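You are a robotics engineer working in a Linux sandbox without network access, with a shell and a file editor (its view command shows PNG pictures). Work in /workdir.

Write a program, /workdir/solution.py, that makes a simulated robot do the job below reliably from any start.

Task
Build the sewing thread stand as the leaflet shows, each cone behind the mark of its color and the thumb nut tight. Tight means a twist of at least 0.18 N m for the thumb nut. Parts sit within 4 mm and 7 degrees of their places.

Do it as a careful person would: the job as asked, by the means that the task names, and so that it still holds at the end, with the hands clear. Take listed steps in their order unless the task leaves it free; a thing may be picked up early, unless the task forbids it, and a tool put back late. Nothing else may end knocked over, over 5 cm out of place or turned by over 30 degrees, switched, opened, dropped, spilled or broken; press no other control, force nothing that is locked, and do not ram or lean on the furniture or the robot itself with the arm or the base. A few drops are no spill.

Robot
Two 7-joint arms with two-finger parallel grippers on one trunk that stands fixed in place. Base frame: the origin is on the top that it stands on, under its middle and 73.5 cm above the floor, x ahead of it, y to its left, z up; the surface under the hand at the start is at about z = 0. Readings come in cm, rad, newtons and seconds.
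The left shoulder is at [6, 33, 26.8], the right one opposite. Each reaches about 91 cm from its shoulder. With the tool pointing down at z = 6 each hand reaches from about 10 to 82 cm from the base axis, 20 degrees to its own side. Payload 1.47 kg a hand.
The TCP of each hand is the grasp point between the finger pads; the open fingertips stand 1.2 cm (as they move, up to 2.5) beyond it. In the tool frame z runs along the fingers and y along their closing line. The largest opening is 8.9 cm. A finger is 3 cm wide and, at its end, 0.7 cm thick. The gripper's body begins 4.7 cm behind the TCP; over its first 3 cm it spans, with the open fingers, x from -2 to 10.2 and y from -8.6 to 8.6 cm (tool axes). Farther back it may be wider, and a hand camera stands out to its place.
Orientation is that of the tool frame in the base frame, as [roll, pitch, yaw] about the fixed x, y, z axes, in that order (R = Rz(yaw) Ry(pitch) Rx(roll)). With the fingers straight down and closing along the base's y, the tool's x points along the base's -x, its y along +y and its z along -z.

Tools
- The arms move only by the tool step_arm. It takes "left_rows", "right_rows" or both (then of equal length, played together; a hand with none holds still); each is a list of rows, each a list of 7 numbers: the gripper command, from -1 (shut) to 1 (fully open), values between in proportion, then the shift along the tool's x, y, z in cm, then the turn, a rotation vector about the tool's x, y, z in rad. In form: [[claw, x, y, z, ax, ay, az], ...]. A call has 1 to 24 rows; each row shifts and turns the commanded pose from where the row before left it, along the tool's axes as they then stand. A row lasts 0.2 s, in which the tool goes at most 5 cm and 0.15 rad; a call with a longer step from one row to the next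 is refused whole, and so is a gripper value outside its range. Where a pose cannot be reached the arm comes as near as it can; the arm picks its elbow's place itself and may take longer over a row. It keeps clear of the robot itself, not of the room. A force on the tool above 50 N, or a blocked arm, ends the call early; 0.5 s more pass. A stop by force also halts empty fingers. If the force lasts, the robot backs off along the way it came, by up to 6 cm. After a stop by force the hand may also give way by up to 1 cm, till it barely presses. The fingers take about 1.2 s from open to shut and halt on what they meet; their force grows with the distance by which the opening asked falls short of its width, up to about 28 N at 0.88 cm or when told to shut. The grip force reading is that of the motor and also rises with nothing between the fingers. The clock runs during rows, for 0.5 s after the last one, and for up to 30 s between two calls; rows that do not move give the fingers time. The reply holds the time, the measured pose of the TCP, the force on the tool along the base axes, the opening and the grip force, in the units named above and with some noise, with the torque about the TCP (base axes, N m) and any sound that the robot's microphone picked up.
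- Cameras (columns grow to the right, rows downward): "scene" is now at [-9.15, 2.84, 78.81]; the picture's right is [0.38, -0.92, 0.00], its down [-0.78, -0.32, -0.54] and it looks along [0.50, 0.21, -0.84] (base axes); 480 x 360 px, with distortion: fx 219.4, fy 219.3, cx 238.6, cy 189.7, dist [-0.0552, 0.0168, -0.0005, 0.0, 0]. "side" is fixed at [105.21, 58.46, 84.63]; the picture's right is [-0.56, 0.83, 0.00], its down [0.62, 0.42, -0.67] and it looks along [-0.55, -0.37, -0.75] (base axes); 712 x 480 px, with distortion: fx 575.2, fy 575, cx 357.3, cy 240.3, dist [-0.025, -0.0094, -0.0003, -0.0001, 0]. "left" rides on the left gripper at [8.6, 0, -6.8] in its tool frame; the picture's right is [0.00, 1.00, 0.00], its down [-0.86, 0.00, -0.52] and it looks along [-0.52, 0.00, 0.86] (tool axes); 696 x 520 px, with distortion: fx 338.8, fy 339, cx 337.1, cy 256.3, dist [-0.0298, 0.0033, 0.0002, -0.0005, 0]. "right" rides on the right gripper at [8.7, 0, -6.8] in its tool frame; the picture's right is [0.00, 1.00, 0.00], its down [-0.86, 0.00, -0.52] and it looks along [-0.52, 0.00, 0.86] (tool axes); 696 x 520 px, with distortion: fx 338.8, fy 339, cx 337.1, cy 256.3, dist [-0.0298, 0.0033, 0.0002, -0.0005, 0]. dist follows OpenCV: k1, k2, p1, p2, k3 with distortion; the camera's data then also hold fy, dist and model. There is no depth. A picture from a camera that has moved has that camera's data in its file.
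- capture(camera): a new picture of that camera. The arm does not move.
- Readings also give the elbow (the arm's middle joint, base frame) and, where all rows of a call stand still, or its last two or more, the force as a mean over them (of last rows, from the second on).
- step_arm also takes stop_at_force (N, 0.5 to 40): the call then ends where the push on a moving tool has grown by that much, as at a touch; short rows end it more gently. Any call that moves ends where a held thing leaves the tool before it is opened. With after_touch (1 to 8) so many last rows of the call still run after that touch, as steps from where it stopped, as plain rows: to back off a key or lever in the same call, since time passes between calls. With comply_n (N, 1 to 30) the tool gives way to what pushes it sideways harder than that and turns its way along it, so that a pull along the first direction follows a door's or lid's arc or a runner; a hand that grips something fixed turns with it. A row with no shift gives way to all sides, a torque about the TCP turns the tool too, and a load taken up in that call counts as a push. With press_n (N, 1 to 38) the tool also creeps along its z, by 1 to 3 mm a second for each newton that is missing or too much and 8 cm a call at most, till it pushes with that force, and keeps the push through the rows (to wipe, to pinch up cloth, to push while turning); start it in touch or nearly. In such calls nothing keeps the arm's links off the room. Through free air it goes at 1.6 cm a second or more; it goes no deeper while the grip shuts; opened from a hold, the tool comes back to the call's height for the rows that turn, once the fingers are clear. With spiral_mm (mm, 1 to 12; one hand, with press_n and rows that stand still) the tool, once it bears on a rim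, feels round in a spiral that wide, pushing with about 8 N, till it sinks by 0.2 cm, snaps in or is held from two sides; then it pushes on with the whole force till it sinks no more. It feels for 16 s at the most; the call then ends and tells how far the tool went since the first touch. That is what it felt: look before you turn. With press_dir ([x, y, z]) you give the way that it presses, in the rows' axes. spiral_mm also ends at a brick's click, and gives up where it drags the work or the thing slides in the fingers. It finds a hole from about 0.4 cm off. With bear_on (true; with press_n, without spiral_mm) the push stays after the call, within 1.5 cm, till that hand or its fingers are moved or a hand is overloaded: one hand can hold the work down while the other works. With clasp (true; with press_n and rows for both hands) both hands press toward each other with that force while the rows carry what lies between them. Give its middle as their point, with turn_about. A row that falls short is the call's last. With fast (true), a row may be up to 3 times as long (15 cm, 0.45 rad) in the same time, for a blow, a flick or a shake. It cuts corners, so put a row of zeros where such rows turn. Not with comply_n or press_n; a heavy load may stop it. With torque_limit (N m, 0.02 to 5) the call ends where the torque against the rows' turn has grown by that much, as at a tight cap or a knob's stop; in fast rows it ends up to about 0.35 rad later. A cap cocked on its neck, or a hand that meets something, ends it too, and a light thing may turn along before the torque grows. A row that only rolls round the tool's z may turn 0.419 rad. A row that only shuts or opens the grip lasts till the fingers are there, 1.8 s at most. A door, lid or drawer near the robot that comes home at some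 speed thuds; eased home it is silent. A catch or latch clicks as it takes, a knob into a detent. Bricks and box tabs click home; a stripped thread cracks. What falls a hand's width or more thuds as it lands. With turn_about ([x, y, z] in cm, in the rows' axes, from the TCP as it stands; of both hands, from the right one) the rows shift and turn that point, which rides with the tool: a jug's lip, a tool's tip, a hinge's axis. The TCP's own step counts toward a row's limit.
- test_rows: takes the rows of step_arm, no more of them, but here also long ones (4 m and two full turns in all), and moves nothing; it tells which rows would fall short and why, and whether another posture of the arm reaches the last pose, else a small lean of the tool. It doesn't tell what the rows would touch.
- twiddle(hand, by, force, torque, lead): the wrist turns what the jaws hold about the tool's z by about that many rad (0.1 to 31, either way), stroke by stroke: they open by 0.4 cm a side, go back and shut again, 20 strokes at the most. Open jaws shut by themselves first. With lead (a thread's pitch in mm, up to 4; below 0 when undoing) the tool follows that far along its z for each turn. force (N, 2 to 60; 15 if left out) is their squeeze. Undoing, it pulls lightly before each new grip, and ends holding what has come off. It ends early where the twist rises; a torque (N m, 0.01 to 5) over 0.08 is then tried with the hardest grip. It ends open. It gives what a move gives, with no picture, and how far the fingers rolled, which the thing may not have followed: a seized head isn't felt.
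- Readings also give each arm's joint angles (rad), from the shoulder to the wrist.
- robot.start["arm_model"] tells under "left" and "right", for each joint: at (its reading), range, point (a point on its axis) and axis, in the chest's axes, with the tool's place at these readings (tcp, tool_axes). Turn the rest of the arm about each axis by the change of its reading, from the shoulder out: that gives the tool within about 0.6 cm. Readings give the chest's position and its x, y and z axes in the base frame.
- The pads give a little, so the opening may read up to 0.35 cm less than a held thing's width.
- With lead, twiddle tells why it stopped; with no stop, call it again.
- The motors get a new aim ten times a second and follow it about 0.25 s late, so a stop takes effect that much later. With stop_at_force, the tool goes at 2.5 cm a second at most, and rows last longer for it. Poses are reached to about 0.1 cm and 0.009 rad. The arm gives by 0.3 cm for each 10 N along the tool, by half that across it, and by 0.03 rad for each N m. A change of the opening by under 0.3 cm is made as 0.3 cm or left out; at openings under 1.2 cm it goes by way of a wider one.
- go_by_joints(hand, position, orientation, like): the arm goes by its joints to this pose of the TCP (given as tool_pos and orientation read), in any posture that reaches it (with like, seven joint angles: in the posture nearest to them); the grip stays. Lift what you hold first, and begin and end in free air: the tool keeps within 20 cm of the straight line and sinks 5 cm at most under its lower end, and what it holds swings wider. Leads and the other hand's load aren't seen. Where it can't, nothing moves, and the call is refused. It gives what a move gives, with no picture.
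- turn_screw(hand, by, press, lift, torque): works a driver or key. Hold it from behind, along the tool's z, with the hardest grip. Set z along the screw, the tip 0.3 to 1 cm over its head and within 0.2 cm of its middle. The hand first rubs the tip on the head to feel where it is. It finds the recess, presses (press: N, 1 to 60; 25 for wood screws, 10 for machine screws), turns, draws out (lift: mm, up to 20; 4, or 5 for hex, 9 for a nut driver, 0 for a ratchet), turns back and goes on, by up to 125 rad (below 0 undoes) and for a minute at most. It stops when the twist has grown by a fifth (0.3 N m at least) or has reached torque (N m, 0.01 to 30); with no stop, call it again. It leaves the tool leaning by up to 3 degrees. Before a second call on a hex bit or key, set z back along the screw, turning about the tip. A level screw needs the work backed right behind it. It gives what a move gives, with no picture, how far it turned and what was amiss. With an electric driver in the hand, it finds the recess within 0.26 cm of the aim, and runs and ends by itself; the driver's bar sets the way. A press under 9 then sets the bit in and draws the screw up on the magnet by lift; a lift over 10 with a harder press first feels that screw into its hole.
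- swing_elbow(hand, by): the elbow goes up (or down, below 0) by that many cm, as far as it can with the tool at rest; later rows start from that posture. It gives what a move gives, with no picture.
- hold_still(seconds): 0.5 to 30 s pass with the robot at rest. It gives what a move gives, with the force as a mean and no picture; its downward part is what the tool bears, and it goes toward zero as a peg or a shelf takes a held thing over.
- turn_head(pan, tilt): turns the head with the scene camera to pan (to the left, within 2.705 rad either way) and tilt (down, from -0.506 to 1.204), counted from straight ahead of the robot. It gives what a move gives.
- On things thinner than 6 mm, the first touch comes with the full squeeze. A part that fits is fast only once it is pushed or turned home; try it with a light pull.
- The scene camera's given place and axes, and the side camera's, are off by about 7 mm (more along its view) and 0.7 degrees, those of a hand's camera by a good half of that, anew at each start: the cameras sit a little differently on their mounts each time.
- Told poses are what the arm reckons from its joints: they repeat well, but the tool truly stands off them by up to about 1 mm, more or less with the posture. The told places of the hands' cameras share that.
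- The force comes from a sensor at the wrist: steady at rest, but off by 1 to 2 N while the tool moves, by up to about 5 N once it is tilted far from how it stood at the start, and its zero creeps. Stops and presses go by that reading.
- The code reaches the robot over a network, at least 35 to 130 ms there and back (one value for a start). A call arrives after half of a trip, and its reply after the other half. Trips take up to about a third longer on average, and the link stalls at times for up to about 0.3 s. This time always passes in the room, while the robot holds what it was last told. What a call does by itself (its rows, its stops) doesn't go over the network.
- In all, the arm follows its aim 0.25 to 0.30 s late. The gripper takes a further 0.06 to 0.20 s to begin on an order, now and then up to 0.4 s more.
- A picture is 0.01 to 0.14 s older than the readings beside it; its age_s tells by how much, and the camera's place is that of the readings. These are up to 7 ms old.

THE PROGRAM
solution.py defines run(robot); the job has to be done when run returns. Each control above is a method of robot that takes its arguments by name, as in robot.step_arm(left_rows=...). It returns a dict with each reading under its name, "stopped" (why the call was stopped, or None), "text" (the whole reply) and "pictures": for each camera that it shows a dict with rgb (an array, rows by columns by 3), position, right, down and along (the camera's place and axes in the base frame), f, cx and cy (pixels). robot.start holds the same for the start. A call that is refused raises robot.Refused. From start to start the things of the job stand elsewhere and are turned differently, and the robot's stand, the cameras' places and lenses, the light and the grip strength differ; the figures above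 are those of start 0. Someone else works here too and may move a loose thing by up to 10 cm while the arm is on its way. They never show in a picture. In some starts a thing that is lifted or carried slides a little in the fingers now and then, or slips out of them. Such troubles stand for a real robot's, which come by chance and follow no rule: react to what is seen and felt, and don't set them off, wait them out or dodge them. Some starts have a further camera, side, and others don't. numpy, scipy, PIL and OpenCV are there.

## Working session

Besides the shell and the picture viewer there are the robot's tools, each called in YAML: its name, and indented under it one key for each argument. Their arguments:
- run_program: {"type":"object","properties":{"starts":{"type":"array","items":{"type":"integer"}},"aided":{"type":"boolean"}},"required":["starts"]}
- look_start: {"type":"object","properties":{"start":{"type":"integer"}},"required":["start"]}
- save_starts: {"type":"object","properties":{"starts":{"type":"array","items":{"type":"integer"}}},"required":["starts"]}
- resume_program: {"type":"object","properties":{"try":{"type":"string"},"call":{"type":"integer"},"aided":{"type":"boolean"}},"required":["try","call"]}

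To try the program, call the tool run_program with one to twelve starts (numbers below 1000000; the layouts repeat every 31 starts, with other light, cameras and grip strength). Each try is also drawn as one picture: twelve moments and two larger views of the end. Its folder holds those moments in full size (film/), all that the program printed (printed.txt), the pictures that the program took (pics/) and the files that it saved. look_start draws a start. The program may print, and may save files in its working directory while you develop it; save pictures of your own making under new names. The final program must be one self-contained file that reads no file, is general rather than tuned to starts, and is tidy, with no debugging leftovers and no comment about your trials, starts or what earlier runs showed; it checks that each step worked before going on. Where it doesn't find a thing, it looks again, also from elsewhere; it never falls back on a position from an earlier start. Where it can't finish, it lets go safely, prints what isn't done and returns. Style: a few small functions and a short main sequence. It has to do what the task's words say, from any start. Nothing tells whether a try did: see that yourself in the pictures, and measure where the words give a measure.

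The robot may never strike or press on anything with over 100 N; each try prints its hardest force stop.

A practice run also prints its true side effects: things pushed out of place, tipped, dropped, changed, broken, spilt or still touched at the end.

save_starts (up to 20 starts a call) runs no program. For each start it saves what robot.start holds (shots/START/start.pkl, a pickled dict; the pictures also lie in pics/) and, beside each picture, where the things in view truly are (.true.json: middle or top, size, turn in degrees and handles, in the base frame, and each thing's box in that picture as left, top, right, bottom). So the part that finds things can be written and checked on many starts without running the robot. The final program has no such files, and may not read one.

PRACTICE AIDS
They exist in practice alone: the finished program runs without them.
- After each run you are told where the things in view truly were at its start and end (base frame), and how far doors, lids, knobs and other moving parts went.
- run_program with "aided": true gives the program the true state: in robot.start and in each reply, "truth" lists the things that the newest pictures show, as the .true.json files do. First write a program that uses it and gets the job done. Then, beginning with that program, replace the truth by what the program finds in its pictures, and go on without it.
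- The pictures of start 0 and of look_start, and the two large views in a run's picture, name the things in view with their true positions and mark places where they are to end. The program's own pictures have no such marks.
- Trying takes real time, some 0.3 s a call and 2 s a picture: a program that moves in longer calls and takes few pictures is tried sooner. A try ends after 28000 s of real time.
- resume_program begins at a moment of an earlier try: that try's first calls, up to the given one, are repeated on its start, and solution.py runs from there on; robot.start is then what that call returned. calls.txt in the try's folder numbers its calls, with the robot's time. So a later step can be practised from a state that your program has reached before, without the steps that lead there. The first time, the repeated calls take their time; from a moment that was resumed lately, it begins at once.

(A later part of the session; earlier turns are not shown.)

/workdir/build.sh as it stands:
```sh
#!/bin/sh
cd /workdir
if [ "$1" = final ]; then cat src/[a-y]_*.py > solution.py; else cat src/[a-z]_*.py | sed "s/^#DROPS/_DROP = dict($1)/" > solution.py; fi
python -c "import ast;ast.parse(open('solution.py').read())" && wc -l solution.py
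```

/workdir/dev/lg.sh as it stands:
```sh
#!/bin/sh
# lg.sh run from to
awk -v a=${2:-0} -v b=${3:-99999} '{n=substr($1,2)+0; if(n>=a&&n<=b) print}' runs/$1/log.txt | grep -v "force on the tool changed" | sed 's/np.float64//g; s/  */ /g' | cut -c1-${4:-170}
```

```bash
sleep 200; cat /tmp/bash_jobs.1000/0becc01e4666/stdout | tail -n 22; cd /workdir; ./build.sh 'spindle=(0.3,1),holder=(0.4,2),cone=(0.5,2),guide=(0.8,2),nut=(0.8,2),mast=(0.7,1),seed=2'
```

```text
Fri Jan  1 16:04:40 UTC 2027
1  m5/7 s5/6 s5/6 s5/6* h8/12* h5/12* h5/12 c8/12* c5/12 c8/12* g8/20* n5/20* 53s route max 2.9
3  m5/6 s5/6 s5/6 s5/6 h5/12* h8/12 h5/12 c8/12* c5/12* c14/14 g8/20* n5/20* 49s route max 2.2
5  m5/7 s5/6 s5/6 s5/6* h6/12* h5/12* h5/12 c5/12* c5/12* c8/12* g8/20* n5/20* 46s route max 4.4
7  m5/7 s5/6 s5/6 s5/6* h5/12* h5/12* h5/12 c5/12* c5/12 c8/12* g8/20* n5/20* 46s route max 4.2
9  m5/7 s5/6 s5/6 s5/6 h5/12 h20/20 h11/12* c8/12* c5/12* c8/12* g8/20* n5/20* 58s route max 6.3
11  m5/7 s5/6* s8/8 s5/6* h5/12 h12/12 h14/14 c5/12 c11/12* c5/12 g5/20 n5/20 60s route max 4.4
13  m5/7 s5/6 s5/6 s5/6 h6/12* h5/12* h5/12 c8/12* c5/12 c11/12* g8/20* n5/20* 60s route max 3.6
15  m5/6 s5/6* s5/6* s5/6 h5/12 h5/12 h5/12* c5/12 c20/20 c5/12 g5/20 n5/20 60s route max 5.1
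17  m5/7 s5/6 s5/6 s5/6* h8/12* h8/12* h5/12 c5/12* c5/12* c8/12* g8/20* n5/20* 57s route max 1.7
19  m5/7 s5/6 s5/6 s5/6* h5/12* h5/12* h6/12 c5/12* c5/12* c8/12* g8/20* n5/20* 65s route max 3.1
21  m5/7 s5/6 s5/6 s5/6* h8/12* h8/12* h5/12 c5/12* c5/12* c8/12* g8/20* n5/20* 48s route max 5.6
23  m5/7 s5/6 s5/6 s5/6* h8/12* h5/12* h5/12* c8/12* c5/12 c8/12* g8/20* n5/20* 52s route max 4.2
25  m5/7 s5/6 s5/6 s5/6* h8/12* h14/14 h6/12 c5/12* c5/12 c11/12* g8/20* n5/20* 52s route max 7.7
27  m5/7 s5/6 s5/6 s5/6* h8/12* h5/12* h6/12 c5/12* c5/12* c5/12* g8/20* n8/20* 47s route max 2.2
1800 solution.py
```

run_program:
  starts: [1,3,22,28,30,9]
  aided: true

```text
start 1: the program ran to its end; ended at 1445 s after 625 calls; force stops 0; side effects: none; picture: runs/016_start1/film.png
truly, at the start (base frame, cm): thread stand foot middle [51.5, 12.4, 2.7], turned -176.0 degrees; mast middle [68.6, 11.5, 8.7], turned -176.0 degrees; spindle middle [35.0, 19.8, 4.9], turned -176.0 degrees; cone holder middle [56.1, 24.7, 2.5], turned 34.0 degrees; red mini cone middle [23.6, 9.3, 4.5], turned 130.0 degrees; spindle middle [30.5, 19.5, 4.9], turned -176.0 degrees; cone holder middle [79.6, 20.0, 2.5], turned 30.0 degrees; yellow mini cone middle [79.9, 13.0, 4.5], turned -104.0 degrees; spindle middle [26.0, 19.2, 4.9], turned -176.0 degrees; cone holder middle [9.8, 16.9, 1.6], turned -76.0 degrees; blue mini cone middle [34.2, 7.7, 4.5], turned 85.0 degrees; guide arm middle [75.1, 27.0, 2.5], turned -176.0 degrees; thumb nut middle [18.8, 21.7, 1.7], turned -176.0 degrees; thread stand leaflet middle [52.2, -11.5, 13.3], turned 179.0 degrees; thread stand parts board middle [51.1, 17.9, 1.6], turned -176.0 degrees
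truly, at the end (base frame, cm): thread stand foot middle [51.5, 12.4, 2.7], turned -176.0 degrees; mast middle [47.5, 25.8, 2.0], turned -116.0 degrees; spindle middle [35.0, 19.8, 4.9], turned -176.0 degrees; cone holder middle [56.1, 24.7, 2.5], turned 34.0 degrees; red mini cone middle [23.6, 9.3, 4.5], turned 130.0 degrees; spindle middle [30.5, 19.5, 4.9], turned -176.0 degrees; cone holder middle [79.6, 20.0, 2.5], turned 30.0 degrees; yellow mini cone middle [79.9, 13.0, 4.5], turned -104.0 degrees; spindle middle [26.0, 19.2, 4.9], turned -176.0 degrees; cone holder middle [9.8, 16.9, 1.6], turned -76.0 degrees; blue mini cone middle [34.2, 7.7, 4.5], turned 85.0 degrees; guide arm middle [75.1, 27.0, 2.5], turned -176.0 degrees; thumb nut middle [18.8, 21.7, 1.7], turned -176.0 degrees; thread stand parts board middle [51.1, 17.9, 1.6], turned -176.0 degrees; thread stand leaflet middle [52.2, -11.6, 13.3], turned 179.0 degrees
[69] Setback: the mast is not where it was.
[167] Setback: no mast was found.
[280] TEST DROP mast [48.  5.  7.]
[281] Setback: the mast slipped out.
[337] Setback: the foot is not where it was.
[371] Setback: the foot is not where it was.
[408] Setback: the foot is not where it was.
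[458] Setback: the foot is not where it was.
[511] Setback: the foot is not where it was.
[561] Setback: the foot is not where it was.
[614] Setback: the foot is not where it was.
[625] Not done: the mast is not fitted; the spindle is not fitted; the spindle is not fitted; the spindle is not fitted; the holder is not fitted; the holder is not fitted; the holder is not fitted; the yellow cone is not fitted; the blue cone is not fitted; the red cone is not fitted; the guide is not fitted; the nut is not fitted; the stand is not known to be tight and whole.

start 3: the program ran to its end; ended at 790 s after 397 calls; force stops 0; side effects: none; picture: runs/016_start3/film.png
truly, at the start (base frame, cm): thread stand foot middle [51.4, 10.8, 2.7], turned 177.0 degrees; mast middle [68.3, 7.9, 8.7], turned 177.0 degrees; spindle middle [35.8, 19.9, 4.9], turned 177.0 degrees; cone holder middle [86.1, 7.6, 2.5], turned 149.0 degrees; red mini cone middle [23.5, 8.6, 4.5], turned 179.0 degrees; spindle middle [31.3, 20.1, 4.9], turned 177.0 degrees; cone holder middle [61.0, 25.0, 2.5], turned -60.0 degrees; yellow mini cone middle [75.3, 7.6, 4.5], turned 177.0 degrees; spindle middle [26.8, 20.3, 4.9], turned 177.0 degrees; cone holder middle [4.1, 15.1, 1.6], turned 77.0 degrees; blue mini cone middle [33.5, 9.5, 4.5], turned 177.0 degrees; guide arm middle [76.5, 22.6, 2.5], turned 177.0 degrees; thumb nut middle [21.4, 25.0, 1.7], turned 0.0 degrees; thread stand leaflet middle [50.7, -10.7, 13.3], turned 178.0 degrees; thread stand parts board middle [51.7, 16.2, 1.6], turned 177.0 degrees
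truly, at the end (base frame, cm): thread stand foot middle [51.4, 10.8, 2.7], turned 177.0 degrees; mast middle [51.2, 6.9, 10.1], turned 177.0 degrees; spindle middle [51.5, 12.9, 6.3], turned -172.0 degrees; cone holder middle [86.1, 7.6, 2.5], turned 149.0 degrees; red mini cone middle [23.5, 8.6, 4.5], turned 179.0 degrees; spindle middle [43.0, 13.3, 6.3], turned -9.0 degrees; cone holder middle [51.6, 12.9, 5.3], turned -78.0 degrees; yellow mini cone middle [75.3, 7.6, 4.5], turned 177.0 degrees; spindle middle [60.0, 12.5, 6.3], turned -96.0 degrees; cone holder middle [2.9, 9.8, 1.5], turned -103.0 degrees; blue mini cone middle [33.5, 9.5, 4.5], turned 177.0 degrees; guide arm middle [76.5, 22.6, 2.5], turned 177.0 degrees; thumb nut middle [21.4, 25.0, 1.7], turned 0.0 degrees
[70] TEST DROP mast [51.  3.  7.]
[71] Setback: the mast slipped out.
[156] Setback: the spindle does not sit in its place.
[211] TEST DROP spindle [43. 16.  5.]
[212] Setback: the spindle slipped out.
[346] TEST DROP holder [ 4. 15.  5.]
[347] Setback: the holder slipped out.
[387] Setback: no clear way for the arm.
[388] Setback: no place to look from.
[389] Setback: no place to look from.
[390] Setback: no place to look from.
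[391] Setback: no place to look from.
[392] Setback: no place to look from.
[393] Setback: no place to look from.
[394] Setback: no place to look from.
[395] Setback: no place to look from.
[397] Not done: the holder is not fitted; the holder is not fitted; the yellow cone is not fitted; the blue cone is not fitted; the red cone is not fitted; the guide is not fitted; the nut is not fitted; the stand is not known to be tight and whole.

start 22: the program ran to its end; ended at 2339 s after 1079 calls; force stops 0; side effects: none; picture: runs/016_start22/film.png
truly, at the start (base frame, cm): thread stand foot middle [50.0, 10.5, 2.7], turned -180.0 degrees; mast middle [67.0, 8.5, 8.7], turned -180.0 degrees; spindle middle [34.0, 19.0, 4.9], turned -180.0 degrees; cone holder middle [65.2, 33.4, 1.6], turned 159.0 degrees; red mini cone middle [19.9, 7.1, 4.5], turned 45.0 degrees; spindle middle [29.5, 19.0, 4.9], turned -180.0 degrees; cone holder middle [46.9, 25.2, 2.5], turned 160.0 degrees; yellow mini cone middle [74.0, 8.5, 4.5], turned -180.0 degrees; spindle middle [25.0, 19.0, 4.9], turned -180.0 degrees; cone holder middle [34.0, 33.0, 1.6], turned 65.0 degrees; blue mini cone middle [32.2, 8.5, 4.5], turned -180.0 degrees; guide arm middle [74.5, 23.5, 2.5], turned -180.0 degrees; thumb nut middle [16.1, 21.4, 1.7], turned -32.0 degrees; thread stand leaflet middle [47.7, -9.8, 13.3], turned 177.0 degrees; thread stand parts board middle [50.0, 16.0, 1.6], turned -180.0 degrees
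truly, at the end (base frame, cm): thread stand foot middle [50.0, 10.5, 2.7], turned -180.0 degrees; mast middle [50.0, 6.7, 10.1], turned 180.0 degrees; spindle middle [50.0, 12.7, 6.3], turned -161.0 degrees; cone holder middle [58.4, 12.7, 5.3], turned 7.0 degrees; red mini cone middle [47.1, 24.1, 4.5], turned -75.0 degrees; spindle middle [41.5, 12.7, 6.3], turned -151.0 degrees; cone holder middle [50.0, 12.7, 5.3], turned 114.0 degrees; yellow mini cone middle [50.0, 12.7, 7.8], turned 120.0 degrees; spindle middle [58.5, 12.7, 6.3], turned 127.0 degrees; cone holder middle [41.6, 12.7, 5.3], turned -140.0 degrees; blue mini cone middle [41.5, 12.6, 7.8], turned -173.0 degrees; guide arm middle [74.6, 23.5, 2.5], turned 178.0 degrees; thumb nut middle [16.1, 21.4, 1.7], turned -32.0 degrees; thread stand parts board middle [50.0, 16.0, 1.6], turned -180.0 degrees
[147] TEST DROP spindle [63. 16.  6.]
[148] Setback: the spindle slipped out.
[236] TEST DROP holder [50. 13. 10.]
[237] Setback: the holder slipped out.
[320] TEST DROP holder [53. 15. 12.]
[321] Setback: the holder slipped out.
[382] Setback: the holder could not be taken as it lay, so room was made.
[517] TEST DROP cone [21.  7. 21.]
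[518] Setback: the cone slipped out.
[567] TEST DROP cone [36. 12. 13.]
[568] Setback: the cone slipped out.
[658] Setback: the red cone could not be taken as it lay, so room was made.
[731] Setback: the spindle is not where it was.
[779] Setback: the spindle is not where it was.
[825] Setback: the spindle is not where it was.
[875] Setback: the spindle is not where it was.
[922] Setback: the spindle is not where it was.
[971] Setback: the spindle is not where it was.
[1023] Setback: the spindle is not where it was.
[1071] Setback: the spindle is not where it was.
[1079] Not done: the red cone is not fitted; the guide is not fitted; the nut is not fitted; the stand is not known to be tight and whole.

start 28: the program ran to its end; ended at 1884 s after 984 calls; force stops 0; side effects: none; picture: runs/016_start28/film.png
truly, at the start (base frame, cm): thread stand foot middle [50.1, 23.0, 2.7], turned 44.0 degrees; mast middle [66.9, 8.3, 8.7], turned 178.0 degrees; spindle middle [34.2, 19.7, 4.9], turned 178.0 degrees; cone holder middle [85.9, 7.1, 2.5], turned -76.0 degrees; red mini cone middle [24.4, 9.5, 4.5], turned 178.0 degrees; spindle middle [29.7, 19.8, 4.9], turned 178.0 degrees; cone holder middle [43.6, 5.6, 2.5], turned 94.0 degrees; yellow mini cone middle [78.7, 7.5, 4.5], turned -19.0 degrees; spindle middle [25.2, 19.9, 4.9], turned 178.0 degrees; cone holder middle [8.6, 12.8, 1.6], turned -55.0 degrees; blue mini cone middle [32.1, 9.2, 4.5], turned 178.0 degrees; guide arm middle [74.8, 23.0, 2.5], turned 178.0 degrees; thumb nut middle [18.4, 14.7, 1.7], turned -164.0 degrees; thread stand leaflet middle [47.1, -11.5, 13.3], turned -178.0 degrees; thread stand parts board middle [50.1, 16.2, 1.6], turned 178.0 degrees
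truly, at the end (base frame, cm): thread stand foot middle [50.1, 23.1, 2.7], turned 44.0 degrees; mast middle [47.5, 25.8, 10.1], turned -136.0 degrees; spindle middle [51.6, 21.5, 6.3], turned -166.0 degrees; cone holder middle [57.8, 27.5, 5.3], turned 58.0 degrees; red mini cone middle [45.6, 15.7, 7.8], turned 57.0 degrees; spindle middle [57.8, 27.5, 6.3], turned -4.0 degrees; cone holder middle [51.7, 21.6, 5.3], turned 139.0 degrees; yellow mini cone middle [51.6, 21.6, 7.8], turned -126.0 degrees; spindle middle [45.6, 15.6, 6.3], turned 26.0 degrees; cone holder middle [45.6, 15.7, 5.3], turned -166.0 degrees; blue mini cone middle [57.8, 27.5, 7.8], turned -139.0 degrees; guide arm middle [54.4, 23.9, 3.4], turned 99.0 degrees; thumb nut middle [18.4, 14.7, 1.7], turned -164.0 degrees; thread stand parts board middle [50.1, 16.2, 1.6], turned 178.0 degrees; thread stand leaflet middle [47.1, -11.5, 13.3], turned -178.0 degrees
[73] TEST DROP mast [47. 25.  6.]
[74] Setback: test drop.
[211] Setback: the mast did not go in.
[402] Setback: the holder could not be taken as it lay, so room was made.
[443] TEST DROP holder [85. 12.  5.]
[444] Setback: the holder slipped out.
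[495] TEST DROP holder [69. 27. 12.]
[496] Setback: the holder slipped out.
[684] TEST DROP guide [64. 24. 13.]
[685] Setback: the guide slipped out.
[742] TEST DROP guide [49. 28. 20.]
[743] Setback: the guide slipped out.
[785] Setback: the guide cannot be reached.
[814] Setback: the guide cannot be reached.
[842] Setback: the guide cannot be reached.
[870] Setback: the guide cannot be reached.
[898] Setback: the guide cannot be reached.
[926] Setback: the guide cannot be reached.
[954] Setback: the guide cannot be reached.
[982] Setback: the guide cannot be reached.
[984] Not done: the guide is not fitted; the nut is not fitted; the stand is not known to be tight and whole.

start 30: the program ran to its end; ended at 632 s after 343 calls; force stops 0; side effects: none; picture: runs/016_start30/film.png
truly, at the start (base frame, cm): thread stand foot middle [50.0, 10.5, 2.7], turned 180.0 degrees; mast middle [67.0, 8.5, 8.7], turned 180.0 degrees; spindle middle [34.0, 19.0, 4.9], turned 180.0 degrees; cone holder middle [83.0, 10.6, 2.5], turned -46.0 degrees; red mini cone middle [24.5, 8.5, 4.5], turned -180.0 degrees; spindle middle [29.5, 19.0, 4.9], turned 180.0 degrees; cone holder middle [75.1, 32.5, 1.6], turned 103.0 degrees; yellow mini cone middle [74.0, 8.5, 4.5], turned -180.0 degrees; spindle middle [25.0, 19.0, 4.9], turned 180.0 degrees; cone holder middle [38.4, 31.2, 1.6], turned 89.0 degrees; blue mini cone middle [32.2, 8.5, 4.5], turned -180.0 degrees; guide arm middle [74.5, 23.5, 2.5], turned 180.0 degrees; thumb nut middle [16.3, 22.5, 1.7], turned 27.0 degrees; thread stand leaflet middle [50.2, -9.7, 13.3], turned 175.0 degrees; thread stand parts board middle [50.0, 16.0, 1.6], turned -180.0 degrees
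truly, at the end (base frame, cm): thread stand foot middle [50.0, 10.6, 2.7], turned -180.0 degrees; mast middle [56.6, 1.4, 1.1], turned 85.0 degrees; spindle middle [34.0, 19.0, 4.9], turned 180.0 degrees; cone holder middle [83.0, 10.6, 2.5], turned -46.0 degrees; red mini cone middle [24.5, 8.5, 4.5], turned -180.0 degrees; spindle middle [29.5, 19.0, 4.9], turned 180.0 degrees; cone holder middle [75.1, 32.5, 1.6], turned 103.0 degrees; yellow mini cone middle [74.0, 8.5, 4.5], turned -180.0 degrees; spindle middle [25.0, 19.0, 4.9], turned 180.0 degrees; cone holder middle [38.4, 31.2, 1.6], turned 89.0 degrees; blue mini cone middle [32.2, 8.5, 4.5], turned -180.0 degrees; guide arm middle [74.5, 23.5, 2.5], turned -180.0 degrees; thumb nut middle [16.3, 22.5, 1.7], turned 27.0 degrees; thread stand parts board middle [50.0, 16.0, 1.6], turned -180.0 degrees; thread stand leaflet middle [50.2, -9.9, 13.3], turned 175.0 degrees
[73] TEST DROP mast [49.  5.  6.]
[74] Setback: the mast slipped out.
[116] Setback: the mast cannot be reached.
[145] Setback: the mast cannot be reached.
[173] Setback: the mast cannot be reached.
[201] Setback: the mast cannot be reached.
[229] Setback: the mast cannot be reached.
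[257] Setback: the mast cannot be reached.
[285] Setback: the mast cannot be reached.
[313] Setback: the mast cannot be reached.
[341] Setback: the mast cannot be reached.
[343] Not done: the mast is not fitted; the spindle is not fitted; the spindle is not fitted; the spindle is not fitted; the holder is not fitted; the holder is not fitted; the holder is not fitted; the yellow cone is not fitted; the blue cone is not fitted; the red cone is not fitted; the guide is not fitted; the nut is not fitted; the stand is not known to be tight and whole.

start 9: the program ran to its end; ended at 637 s after 350 calls; force stops 1, the hardest at 55 N; side effects: none; picture: runs/016_start9/film.png
truly, at the start (base frame, cm): thread stand foot middle [50.8, 10.1, 2.7], turned 179.0 degrees; mast middle [67.8, 7.9, 8.7], turned 179.0 degrees; spindle middle [34.9, 18.7, 4.9], turned 179.0 degrees; cone holder middle [68.7, 33.6, 1.6], turned -164.0 degrees; red mini cone middle [26.6, 7.2, 4.5], turned -5.0 degrees; spindle middle [30.4, 18.8, 4.9], turned 179.0 degrees; cone holder middle [81.2, 6.4, 2.5], turned -178.0 degrees; yellow mini cone middle [74.8, 7.8, 4.5], turned 179.0 degrees; spindle middle [25.9, 18.8, 4.9], turned 179.0 degrees; cone holder middle [42.2, 31.9, 1.6], turned 14.0 degrees; blue mini cone middle [33.0, 8.3, 4.5], turned 179.0 degrees; guide arm middle [75.5, 22.8, 2.5], turned 179.0 degrees; thumb nut middle [20.4, 23.1, 1.7], turned 89.0 degrees; thread stand leaflet middle [49.3, -10.5, 13.3], turned -178.0 degrees; thread stand parts board middle [50.9, 15.6, 1.6], turned 179.0 degrees
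truly, at the end (base frame, cm): thread stand foot middle [50.9, 10.1, 2.7], turned 179.0 degrees; mast middle [50.8, 6.2, 10.1], turned 179.0 degrees; spindle middle [50.8, 12.2, 6.3], turned -166.0 degrees; cone holder middle [42.1, 12.0, 5.3], turned -179.0 degrees; red mini cone middle [26.6, 7.2, 4.5], turned -5.0 degrees; spindle middle [42.1, 5.4, 2.7], turned 148.0 degrees; cone holder middle [67.1, 16.5, 2.4], turned 168.0 degrees; yellow mini cone middle [74.8, 7.8, 4.5], turned 179.0 degrees; spindle middle [59.4, 12.2, 6.3], turned -123.0 degrees; cone holder middle [50.8, 12.3, 5.3], turned -17.0 degrees; blue mini cone middle [33.0, 8.3, 4.5], turned 179.0 degrees; guide arm middle [75.5, 22.8, 2.5], turned 179.0 degrees; thumb nut middle [20.4, 23.1, 1.7], turned 89.0 degrees; thread stand leaflet middle [49.3, -10.5, 13.3], turned -178.0 degrees; thread stand parts board middle [50.9, 15.6, 1.6], turned 179.0 degrees
[265] TEST DROP holder [67.  9. 14.]
[266] Setback: the holder slipped out.
[336] Setback: no way to put the spindle down.
[337] Setback: no way to put the spindle down.
[338] Setback: no way to put the spindle down.
[339] Setback: no way to put the spindle down.
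[340] Setback: no way to put the spindle down.
[341] Setback: no way to put the spindle down.
[342] Setback: no way to put the spindle down.
[343] Setback: no way to put the spindle down.
[344] Setback: no way to put the spindle down.
[345] Setback: no way to put the spindle down.
[345] While letting go: no way to put the spindle down.
[347] TEST DROP spindle [44.  9.  3.]
[348] While letting go: test drop.
[350] Not done: the spindle is not fitted; the holder is not fitted; the yellow cone is not fitted; the blue cone is not fitted; the red cone is not fitted; the guide is not fitted; the nut is not fitted; the stand is not known to be tight and whole.
```

```bash
cd /workdir; F='find (leaflet|board)|centre|slow|place '; dev/lg.sh 016_start1 0 410 200 | grep -v -E "$F|find (cone|guide|holder|nut|spindle)"; tail -qn1 runs/016_*/log.txt
```

```text
[30 39s] find foot 1 [([51.2, 14.0, -0.0], 0, (0.95))]
[30 39s] calib [9.445, 0.19, -7.323, -0.426, -0.428, 1.524] err(mm) [-0.3 0.7 0.3] tilt 0.2/0 [0.95 0.87 0. 0.81 0.92 0.94 0.92 0.94 0.94]
[30 39s] find mast 1 [([68.9, 11.7, 0.9], 1, (0.52))]
[37 80s] swing failed [42.85 14.75 11.55] [-1.01 -0.7 1.57 2.97 -0.32 -0.67 1.02] the left arm refused a move: it found no way there; nothing moved
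[61 113s] calib [9.492, 0.167, -7.359, -0.427, -0.428, 1.523] err(mm) [-0.2 0.8 0.3] tilt 0.0/0 [0.95 0.86 0. 0.81 0.93 0.92 0.91 0.93 0.94 0.85 0.84 0.92 0.92 0.95 0.92]
[61 113s] TAKE left mast [68.88 11.77 0.93] grip 0 open 4.9 hand 2 tilt 2 lean 0 head -89
[66 126s] sight v16 mast sup 0.49 moved [-0.36 0.4 0.18 0.23 -0.42 0.68] err(mm) [ 1.3 2. -0.5] tilt 1.6/0
[69 132s] PRINT Setback: the mast is not where it was. (sup 0.34 v17)
[98 172s] foot v18 True sup 0.90 moved [ 0.06 -0.05 0.3 -0.04 -0.01 0.01] err(mm) [-0.2 0.7 0.6] tilt 0.0/0
[98 172s] loose v18 c[34, 8, 5] c[24, 9, 5] c[80, 13, 5] g[75, 27, 3] h[10, 17, 2] h[80, 20, 3] h[56, 25, 3] n[19, 22, 2] s[30, 19, 5] s[35, 20, 5] s[26, 19, 5] missing ['mast']
[98 172s] fallen mast v18 [([68.7, 11.6, 8.7], 2, 0.54), ([74.4, 9.5, 3.2], 86, 0.19), ([66.4, 7.1, 3.7], 89, 0.17), ([67.1, 5.9, 1.9], 83, 0.17)]
[107 216s] fallen mast v27 [([68.6, 11.6, 8.6], 1, 0.36), ([70.0, 9.5, 3.5], 88, 0.2), ([69.0, 13.9, 6.5], 59, 0.2), ([69.9, 11.0, 2.6], 86, 0.19)]
[121 244s] fallen mast v30 [([75.1, 9.5, 2.0], 87, 0.2), ([74.8, 11.2, 3.7], 94, 0.2), ([74.6, 9.8, 2.2], 87, 0.19), ([75.2, 11.2, 2.2], 89, 0.17)]
[136 272s] fallen mast v33 [([68.3, 5.3, 1.9], 84, 0.22), ([68.1, 5.7, 2.7], 93, 0.19), ([68.2, 5.4, 1.8], 83, 0.18), ([69.5, 5.8, 3.0], 95, 0.15)]
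[136 272s] HUNT mast v18 []
[158 306s] foot v36 True sup 0.93 moved [-0.03 0.09 -0.2 -0. -0.05 0.01] err(mm) [-0.2 0.8 0.4] tilt 0.1/0
[158 306s] loose v36 c[34, 8, 5] c[24, 9, 5] c[80, 13, 5] g[75, 27, 3] h[10, 17, 2] h[80, 20, 3] h[56, 25, 3] n[19, 22, 2] s[30, 19, 5] s[35, 20, 5] s[26, 19, 5] missing ['mast']
[158 306s] fallen mast v36 [([68.4, 11.5, 8.6], 2, 0.47), ([44.6, -1.1, 9.0], 4, 0.11)]
[167 350s] fallen mast v43 [([68.4, 11.5, 8.6], 1, 0.38), ([69.1, 13.6, 6.0], 57, 0.22), ([69.0, 14.1, 6.6], 63, 0.21), ([68.2, 14.3, 7.1], 60, 0.2)]
[167 350s] HUNT mast v36 []
[167 350s] PRINT Setback: no mast was found. (sup 0.21 v45)
[195 393s] foot v46 True sup 0.91 moved [ 0.14 -0.15 0.14 -0.03 0.01 -0.03] err(mm) [-0.1 0.7 0.5] tilt 0.1/0
[195 393s] loose v46 c[34, 8, 5] c[24, 9, 5] c[80, 13, 5] g[75, 27, 3] h[10, 17, 2] h[80, 20, 3] h[56, 25, 3] n[19, 22, 2] s[30, 19, 5] s[35, 20, 5] s[26, 19, 5] missing ['mast']
[195 393s] fallen mast v46 [([68.7, 11.6, 8.6], 2, 0.55), ([67.3, 6.6, 4.3], 96, 0.19), ([67.3, 5.9, 1.8], 83, 0.16), ([67.5, 6.0, 3.2], 86, 0.16)]
[204 437s] fallen mast v55 [([68.7, 11.6, 8.6], 1, 0.33), ([69.9, 11.5, 2.1], 86, 0.23), ([69.9, 11.5, 3.4], 87, 0.23), ([69.9, 11.4, 3.4], 87, 0.23)]
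[218 463s] fallen mast v58 [([68.9, 6.3, 2.9], 85, 0.22), ([70.7, 6.2, 4.2], 107, 0.2), ([70.0, 6.4, 2.8], 86, 0.2), ([70.3, 5.0, 2.1], 86, 0.19)]
[233 491s] fallen mast v61 [([70.2, 6.2, 3.9], 97, 0.22), ([69.3, 4.9, 2.0], 83, 0.21), ([70.0, 6.1, 4.8], 108, 0.21), ([70.2, 6.3, 4.5], 111, 0.2)]
[233 491s] HUNT mast v46 []
[261 535s] foot v64 True sup 0.92 moved [-0.16 0.1 0.29 -0.01 0.02 -0.01] err(mm) [-0.2 0.8 0.8] tilt 0.1/0
[261 535s] loose v64 c[34, 8, 5] c[24, 9, 5] c[80, 13, 5] g[75, 27, 3] h[10, 17, 2] h[80, 20, 3] h[56, 25, 3] n[19, 22, 2] s[30, 19, 5] s[35, 20, 5] s[26, 19, 5] missing ['mast']
[261 535s] fallen mast v64 [([68.6, 11.5, 8.7], 0, 0.65), ([66.7, 11.0, 8.6], 5, 0.19)]
[270 579s] fallen mast v73 [([68.5, 11.5, 8.6], 0, 0.67), ([69.9, 11.3, 3.3], 86, 0.24), ([69.8, 11.6, 3.1], 84, 0.24), ([70.0, 10.6, 3.4], 86, 0.22)]
[270 579s] HUNT mast v64 [([68.5, 11.5, 8.6], 'err(mm) [-0.8 -0.4 -0.8] tilt 0.3/0')]
[270 579s] TAKE left mast [68.49 11.44 0.92] grip 0 open 4.9 hand 0 tilt 0 lean 0 head 4
[274 590s] sight v76 mast sup 0.83 moved [ 0.34 0.37 0.45 0.13 0.15 -0.04] err(mm) [-0.3 -0.2 -0.3] tilt 0.4/0
[277 596s] sight v77 mast sup 0.81 moved [-0.17 -0.03 -0.07 0.15 -0.16 -0.24] err(mm) [-0.6 -0.4 -0.4] tilt 0.3/0
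[279 600s] taken gap 2.88
[280 604s] TEST DROP mast [48.01 4.71 6.65]
[281 605s] PRINT Setback: the mast slipped out. (sup 0.81 v77)
[309 642s] foot v78 True sup 0.90 moved [ 0.02 -0.07 0.11 -0.03 -0.01 -0. ] err(mm) [-0.2 0.7 1. ] tilt 0.1/0
[309 642s] loose v78 c[34, 8, 5] c[24, 9, 5] c[80, 13, 5] g[75, 27, 3] h[10, 17, 2] h[80, 20, 3] h[56, 25, 3] n[19, 22, 2] s[30, 19, 5] s[35, 20, 5] s[26, 19, 5] missing ['mast']
[309 642s] fallen mast v78 [([52.3, -0.3, 5.2], 53, 0.57), ([52.3, -0.3, 5.2], 53, 0.57), ([52.3, -0.2, 5.4], 55, 0.43), ([52.4, -1.5, 8.9], 3, 0.27)]
[321 688s] fallen mast v87 [([52.3, -0.3, 5.1], 53, 0.64), ([52.3, -0.3, 5.1], 53, 0.64), ([52.3, -0.3, 5.1], 53, 0.63), ([52.4, -0.3, 5.1], 54, 0.58)]
[321 688s] HUNT mast v78 [([52.3, -0.3, 5.1], 'err(mm) [0.1 0.2 0.2] tilt 52.7/53')]
[321 688s] TAKE left mast [51.69 5.82 0.46] grip 2 open 3.6 hand 28 tilt 53 lean 80 head -85
[327 700s] sight v90 mast sup 0.80 moved [-0.07 0.15 -0.27 0.14 -0.07 -0.06] err(mm) [0.2 0.5 0.1] tilt 52.6/53
[330 706s] sight v91 mast sup 0.69 moved [-0.11 -0.05 0.34 0.04 0.14 -0.41] err(mm) [0.2 0.2 0.3] tilt 52.5/53
[332 709s] taken gap 1.6
[335 717s] PUT mast [51.74 8.55 2.4 ] tilt 0 hand 80
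[337 718s] grip v92 sup 0.65 moved [-0.07 -0.04 -0.18 0.07 0.08 -0.01] err(mm) [-0.3 0.1 0.2] tilt 0.2/0
[337 718s] foot v92 False sup 0.40 moved [ 0. 0. 0. -0. 0. 0.] err(mm) [-0.2 0.7 1. ] tilt 0.1/0
[337 718s] PRINT Setback: the foot is not where it was. (sup 0.40 v92)
[359 764s] carry off [-0.05 -0.03 0.12 0. -0. -0. ] [ 0.8 0.27 -1.09 -0.03 0.81 0.1 -0.46] [ -2.89 -10.89 -3.48]
[362 769s] carry off [ 0.02 -0.01 0.02 -0. -0. 0. ] [ 0.53 0.28 -1.19 -0.02 0.91 0.06 -0.38] [-2.08 -8.55 -4.36]
[365 774s] carry off [ 0.11 -0.01 -0. 0. -0. 0. ] [ 2.13 1.18 -2.24 -0.02 0.9 0.08 -0.67] [ -6.55 -15.75 -5. ]
[367 775s] foot v93 True sup 0.83 moved [ 0.06 -0.02 -0.34 -0.02 -0.01 0.08] err(mm) [-0.1 0.7 0.6] tilt 0.1/0
[367 775s] loose v93 c[34, 8, 5] c[24, 9, 5] c[80, 13, 5] g[75, 27, 3] h[10, 17, 2] h[80, 20, 3] h[56, 25, 3] n[19, 22, 2] s[30, 19, 5] s[35, 20, 5] s[26, 19, 5] m[44, 15, 23] missing []
[368 795s] carry off [-0.05 0.04 0.02 0. -0. -0. ] [ 2.28 0.17 -2.3 -0.01 0.07 0.04 -0.06] [-0.6 -2.08 -0.09]
[369 799s] carry off [-0.01 0.03 0.02 -0. -0. -0. ] [ 2.42 -0.66 -2.39 0.01 -0.13 -0.22 0.03] [-0.89 6.66 -0.79]
[369 799s] PUT mast [51.75 8.55 2.37] tilt 0 hand 80
[371 800s] grip v102 sup 0.74 moved [-0.01 -0.13 0.03 0.02 0.02 0.02] err(mm) [-0.3 0.4 -0.3] tilt 0.1/0
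[371 800s] foot v102 False sup 0.44 moved [ 0. -0. 0. 0. 0. 0.] err(mm) [-0.1 0.7 0.6] tilt 0.1/0
[371 800s] PRINT Setback: the foot is not where it was. (sup 0.44 v102)
[375 814s] carry off [-0.05 -0.02 -0.02 -0. 0. 0. ] [ 2.24 -0.55 -2.04 -0.02 -0.28 0.11 0.2 ] [ 4.56 5.34 -1.19]
[379 820s] carry off [-0.03 0.01 -0.09 -0. -0. -0. ] [ 2.12 1.28 -2.4 -0. 0.43 0.02 -0.5 ] [-11.38 -12.91 -4.4 ]
[383 826s] carry off [-0.01 0.03 -0.01 0. -0. -0. ] [ 1.61 2.87 -2.56 -0.06 0.94 0.32 -1.27] [-26.43 -29.25 -18.46]
[386 833s] carry off [-0.01 0.01 0.05 0. 0.01 -0. ] [ 2.39 2.42 -2.75 -0.07 0.37 0.35 -0.5 ] [ 4.15 -20.14 -3.45]
[389 838s] carry off [-0.11 0.04 0.11 -0. -0.01 -0. ] [ 2.25 0.16 -2.28 -0.01 0.07 0.05 -0.05] [ 0.08 -2.08 -0.08]
[392 842s] carry off [ 0.02 -0.01 -0.06 0. 0.01 -0. ] [ 2.65 -1.05 -2.45 0.01 -0.41 -0.06 0.22] [ 0.54 6.15 -1.08]
[395 847s] carry off [-0.07 0.04 -0.03 -0. -0. 0. ] [ 2.49 -0.97 -2.28 -0.04 -0.53 0.14 0.29] [ 3.38 7.28 -1.81]
[398 852s] carry off [-0.02 -0.02 -0. 0. -0. -0. ] [ 2.64 -1.64 -1.96 -0.06 -0.86 0.32 0.25] [ 4.62 6.41 -3.9 ]
[404 861s] foot v103 True sup 0.83 moved [-0.14 0.05 0.03 -0. 0.05 -0.03] err(mm) [-0.3 0.8 0.6] tilt 0.1/0
[404 861s] loose v103 c[34, 8, 5] c[24, 9, 5] c[80, 13, 5] g[75, 27, 3] h[10, 17, 2] h[80, 20, 3] h[56, 25, 3] n[19, 22, 2] s[30, 19, 5] s[35, 20, 5] s[26, 19, 5] m[44, 15, 23] missing []
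[405 881s] carry off [-0.08 -0.07 0.04 0. 0. 0. ] [ 1.09 0.06 -1.12 -0.02 0.09 0.06 -0.06] [-0.65 -2.52 -0.16]
[406 886s] PUT mast [51.73 8.55 2.37] tilt 0 hand 80
[408 887s] grip v112 sup 0.67 moved [ 0.01 -0.01 -0.02 0.02 -0.01 -0. ] err(mm) [-0.4 0.2 0.3] tilt 0.2/0
[408 887s] foot v112 False sup 0.46 moved [ 0. 0. 0. -0. 0. 0.] err(mm) [-0.3 0.8 0.6] tilt 0.1/0
[408 887s] PRINT Setback: the foot is not where it was. (sup 0.46 v112)
[625 1445s] END cpu 577 mem 467
[1079 2339s] END cpu 624 mem 462
[984 1884s] END cpu 566 mem 460
[397 790s] END cpu 281 mem 460
[343 632s] END cpu 258 mem 460
[350 637s] END cpu 191 mem 460
```

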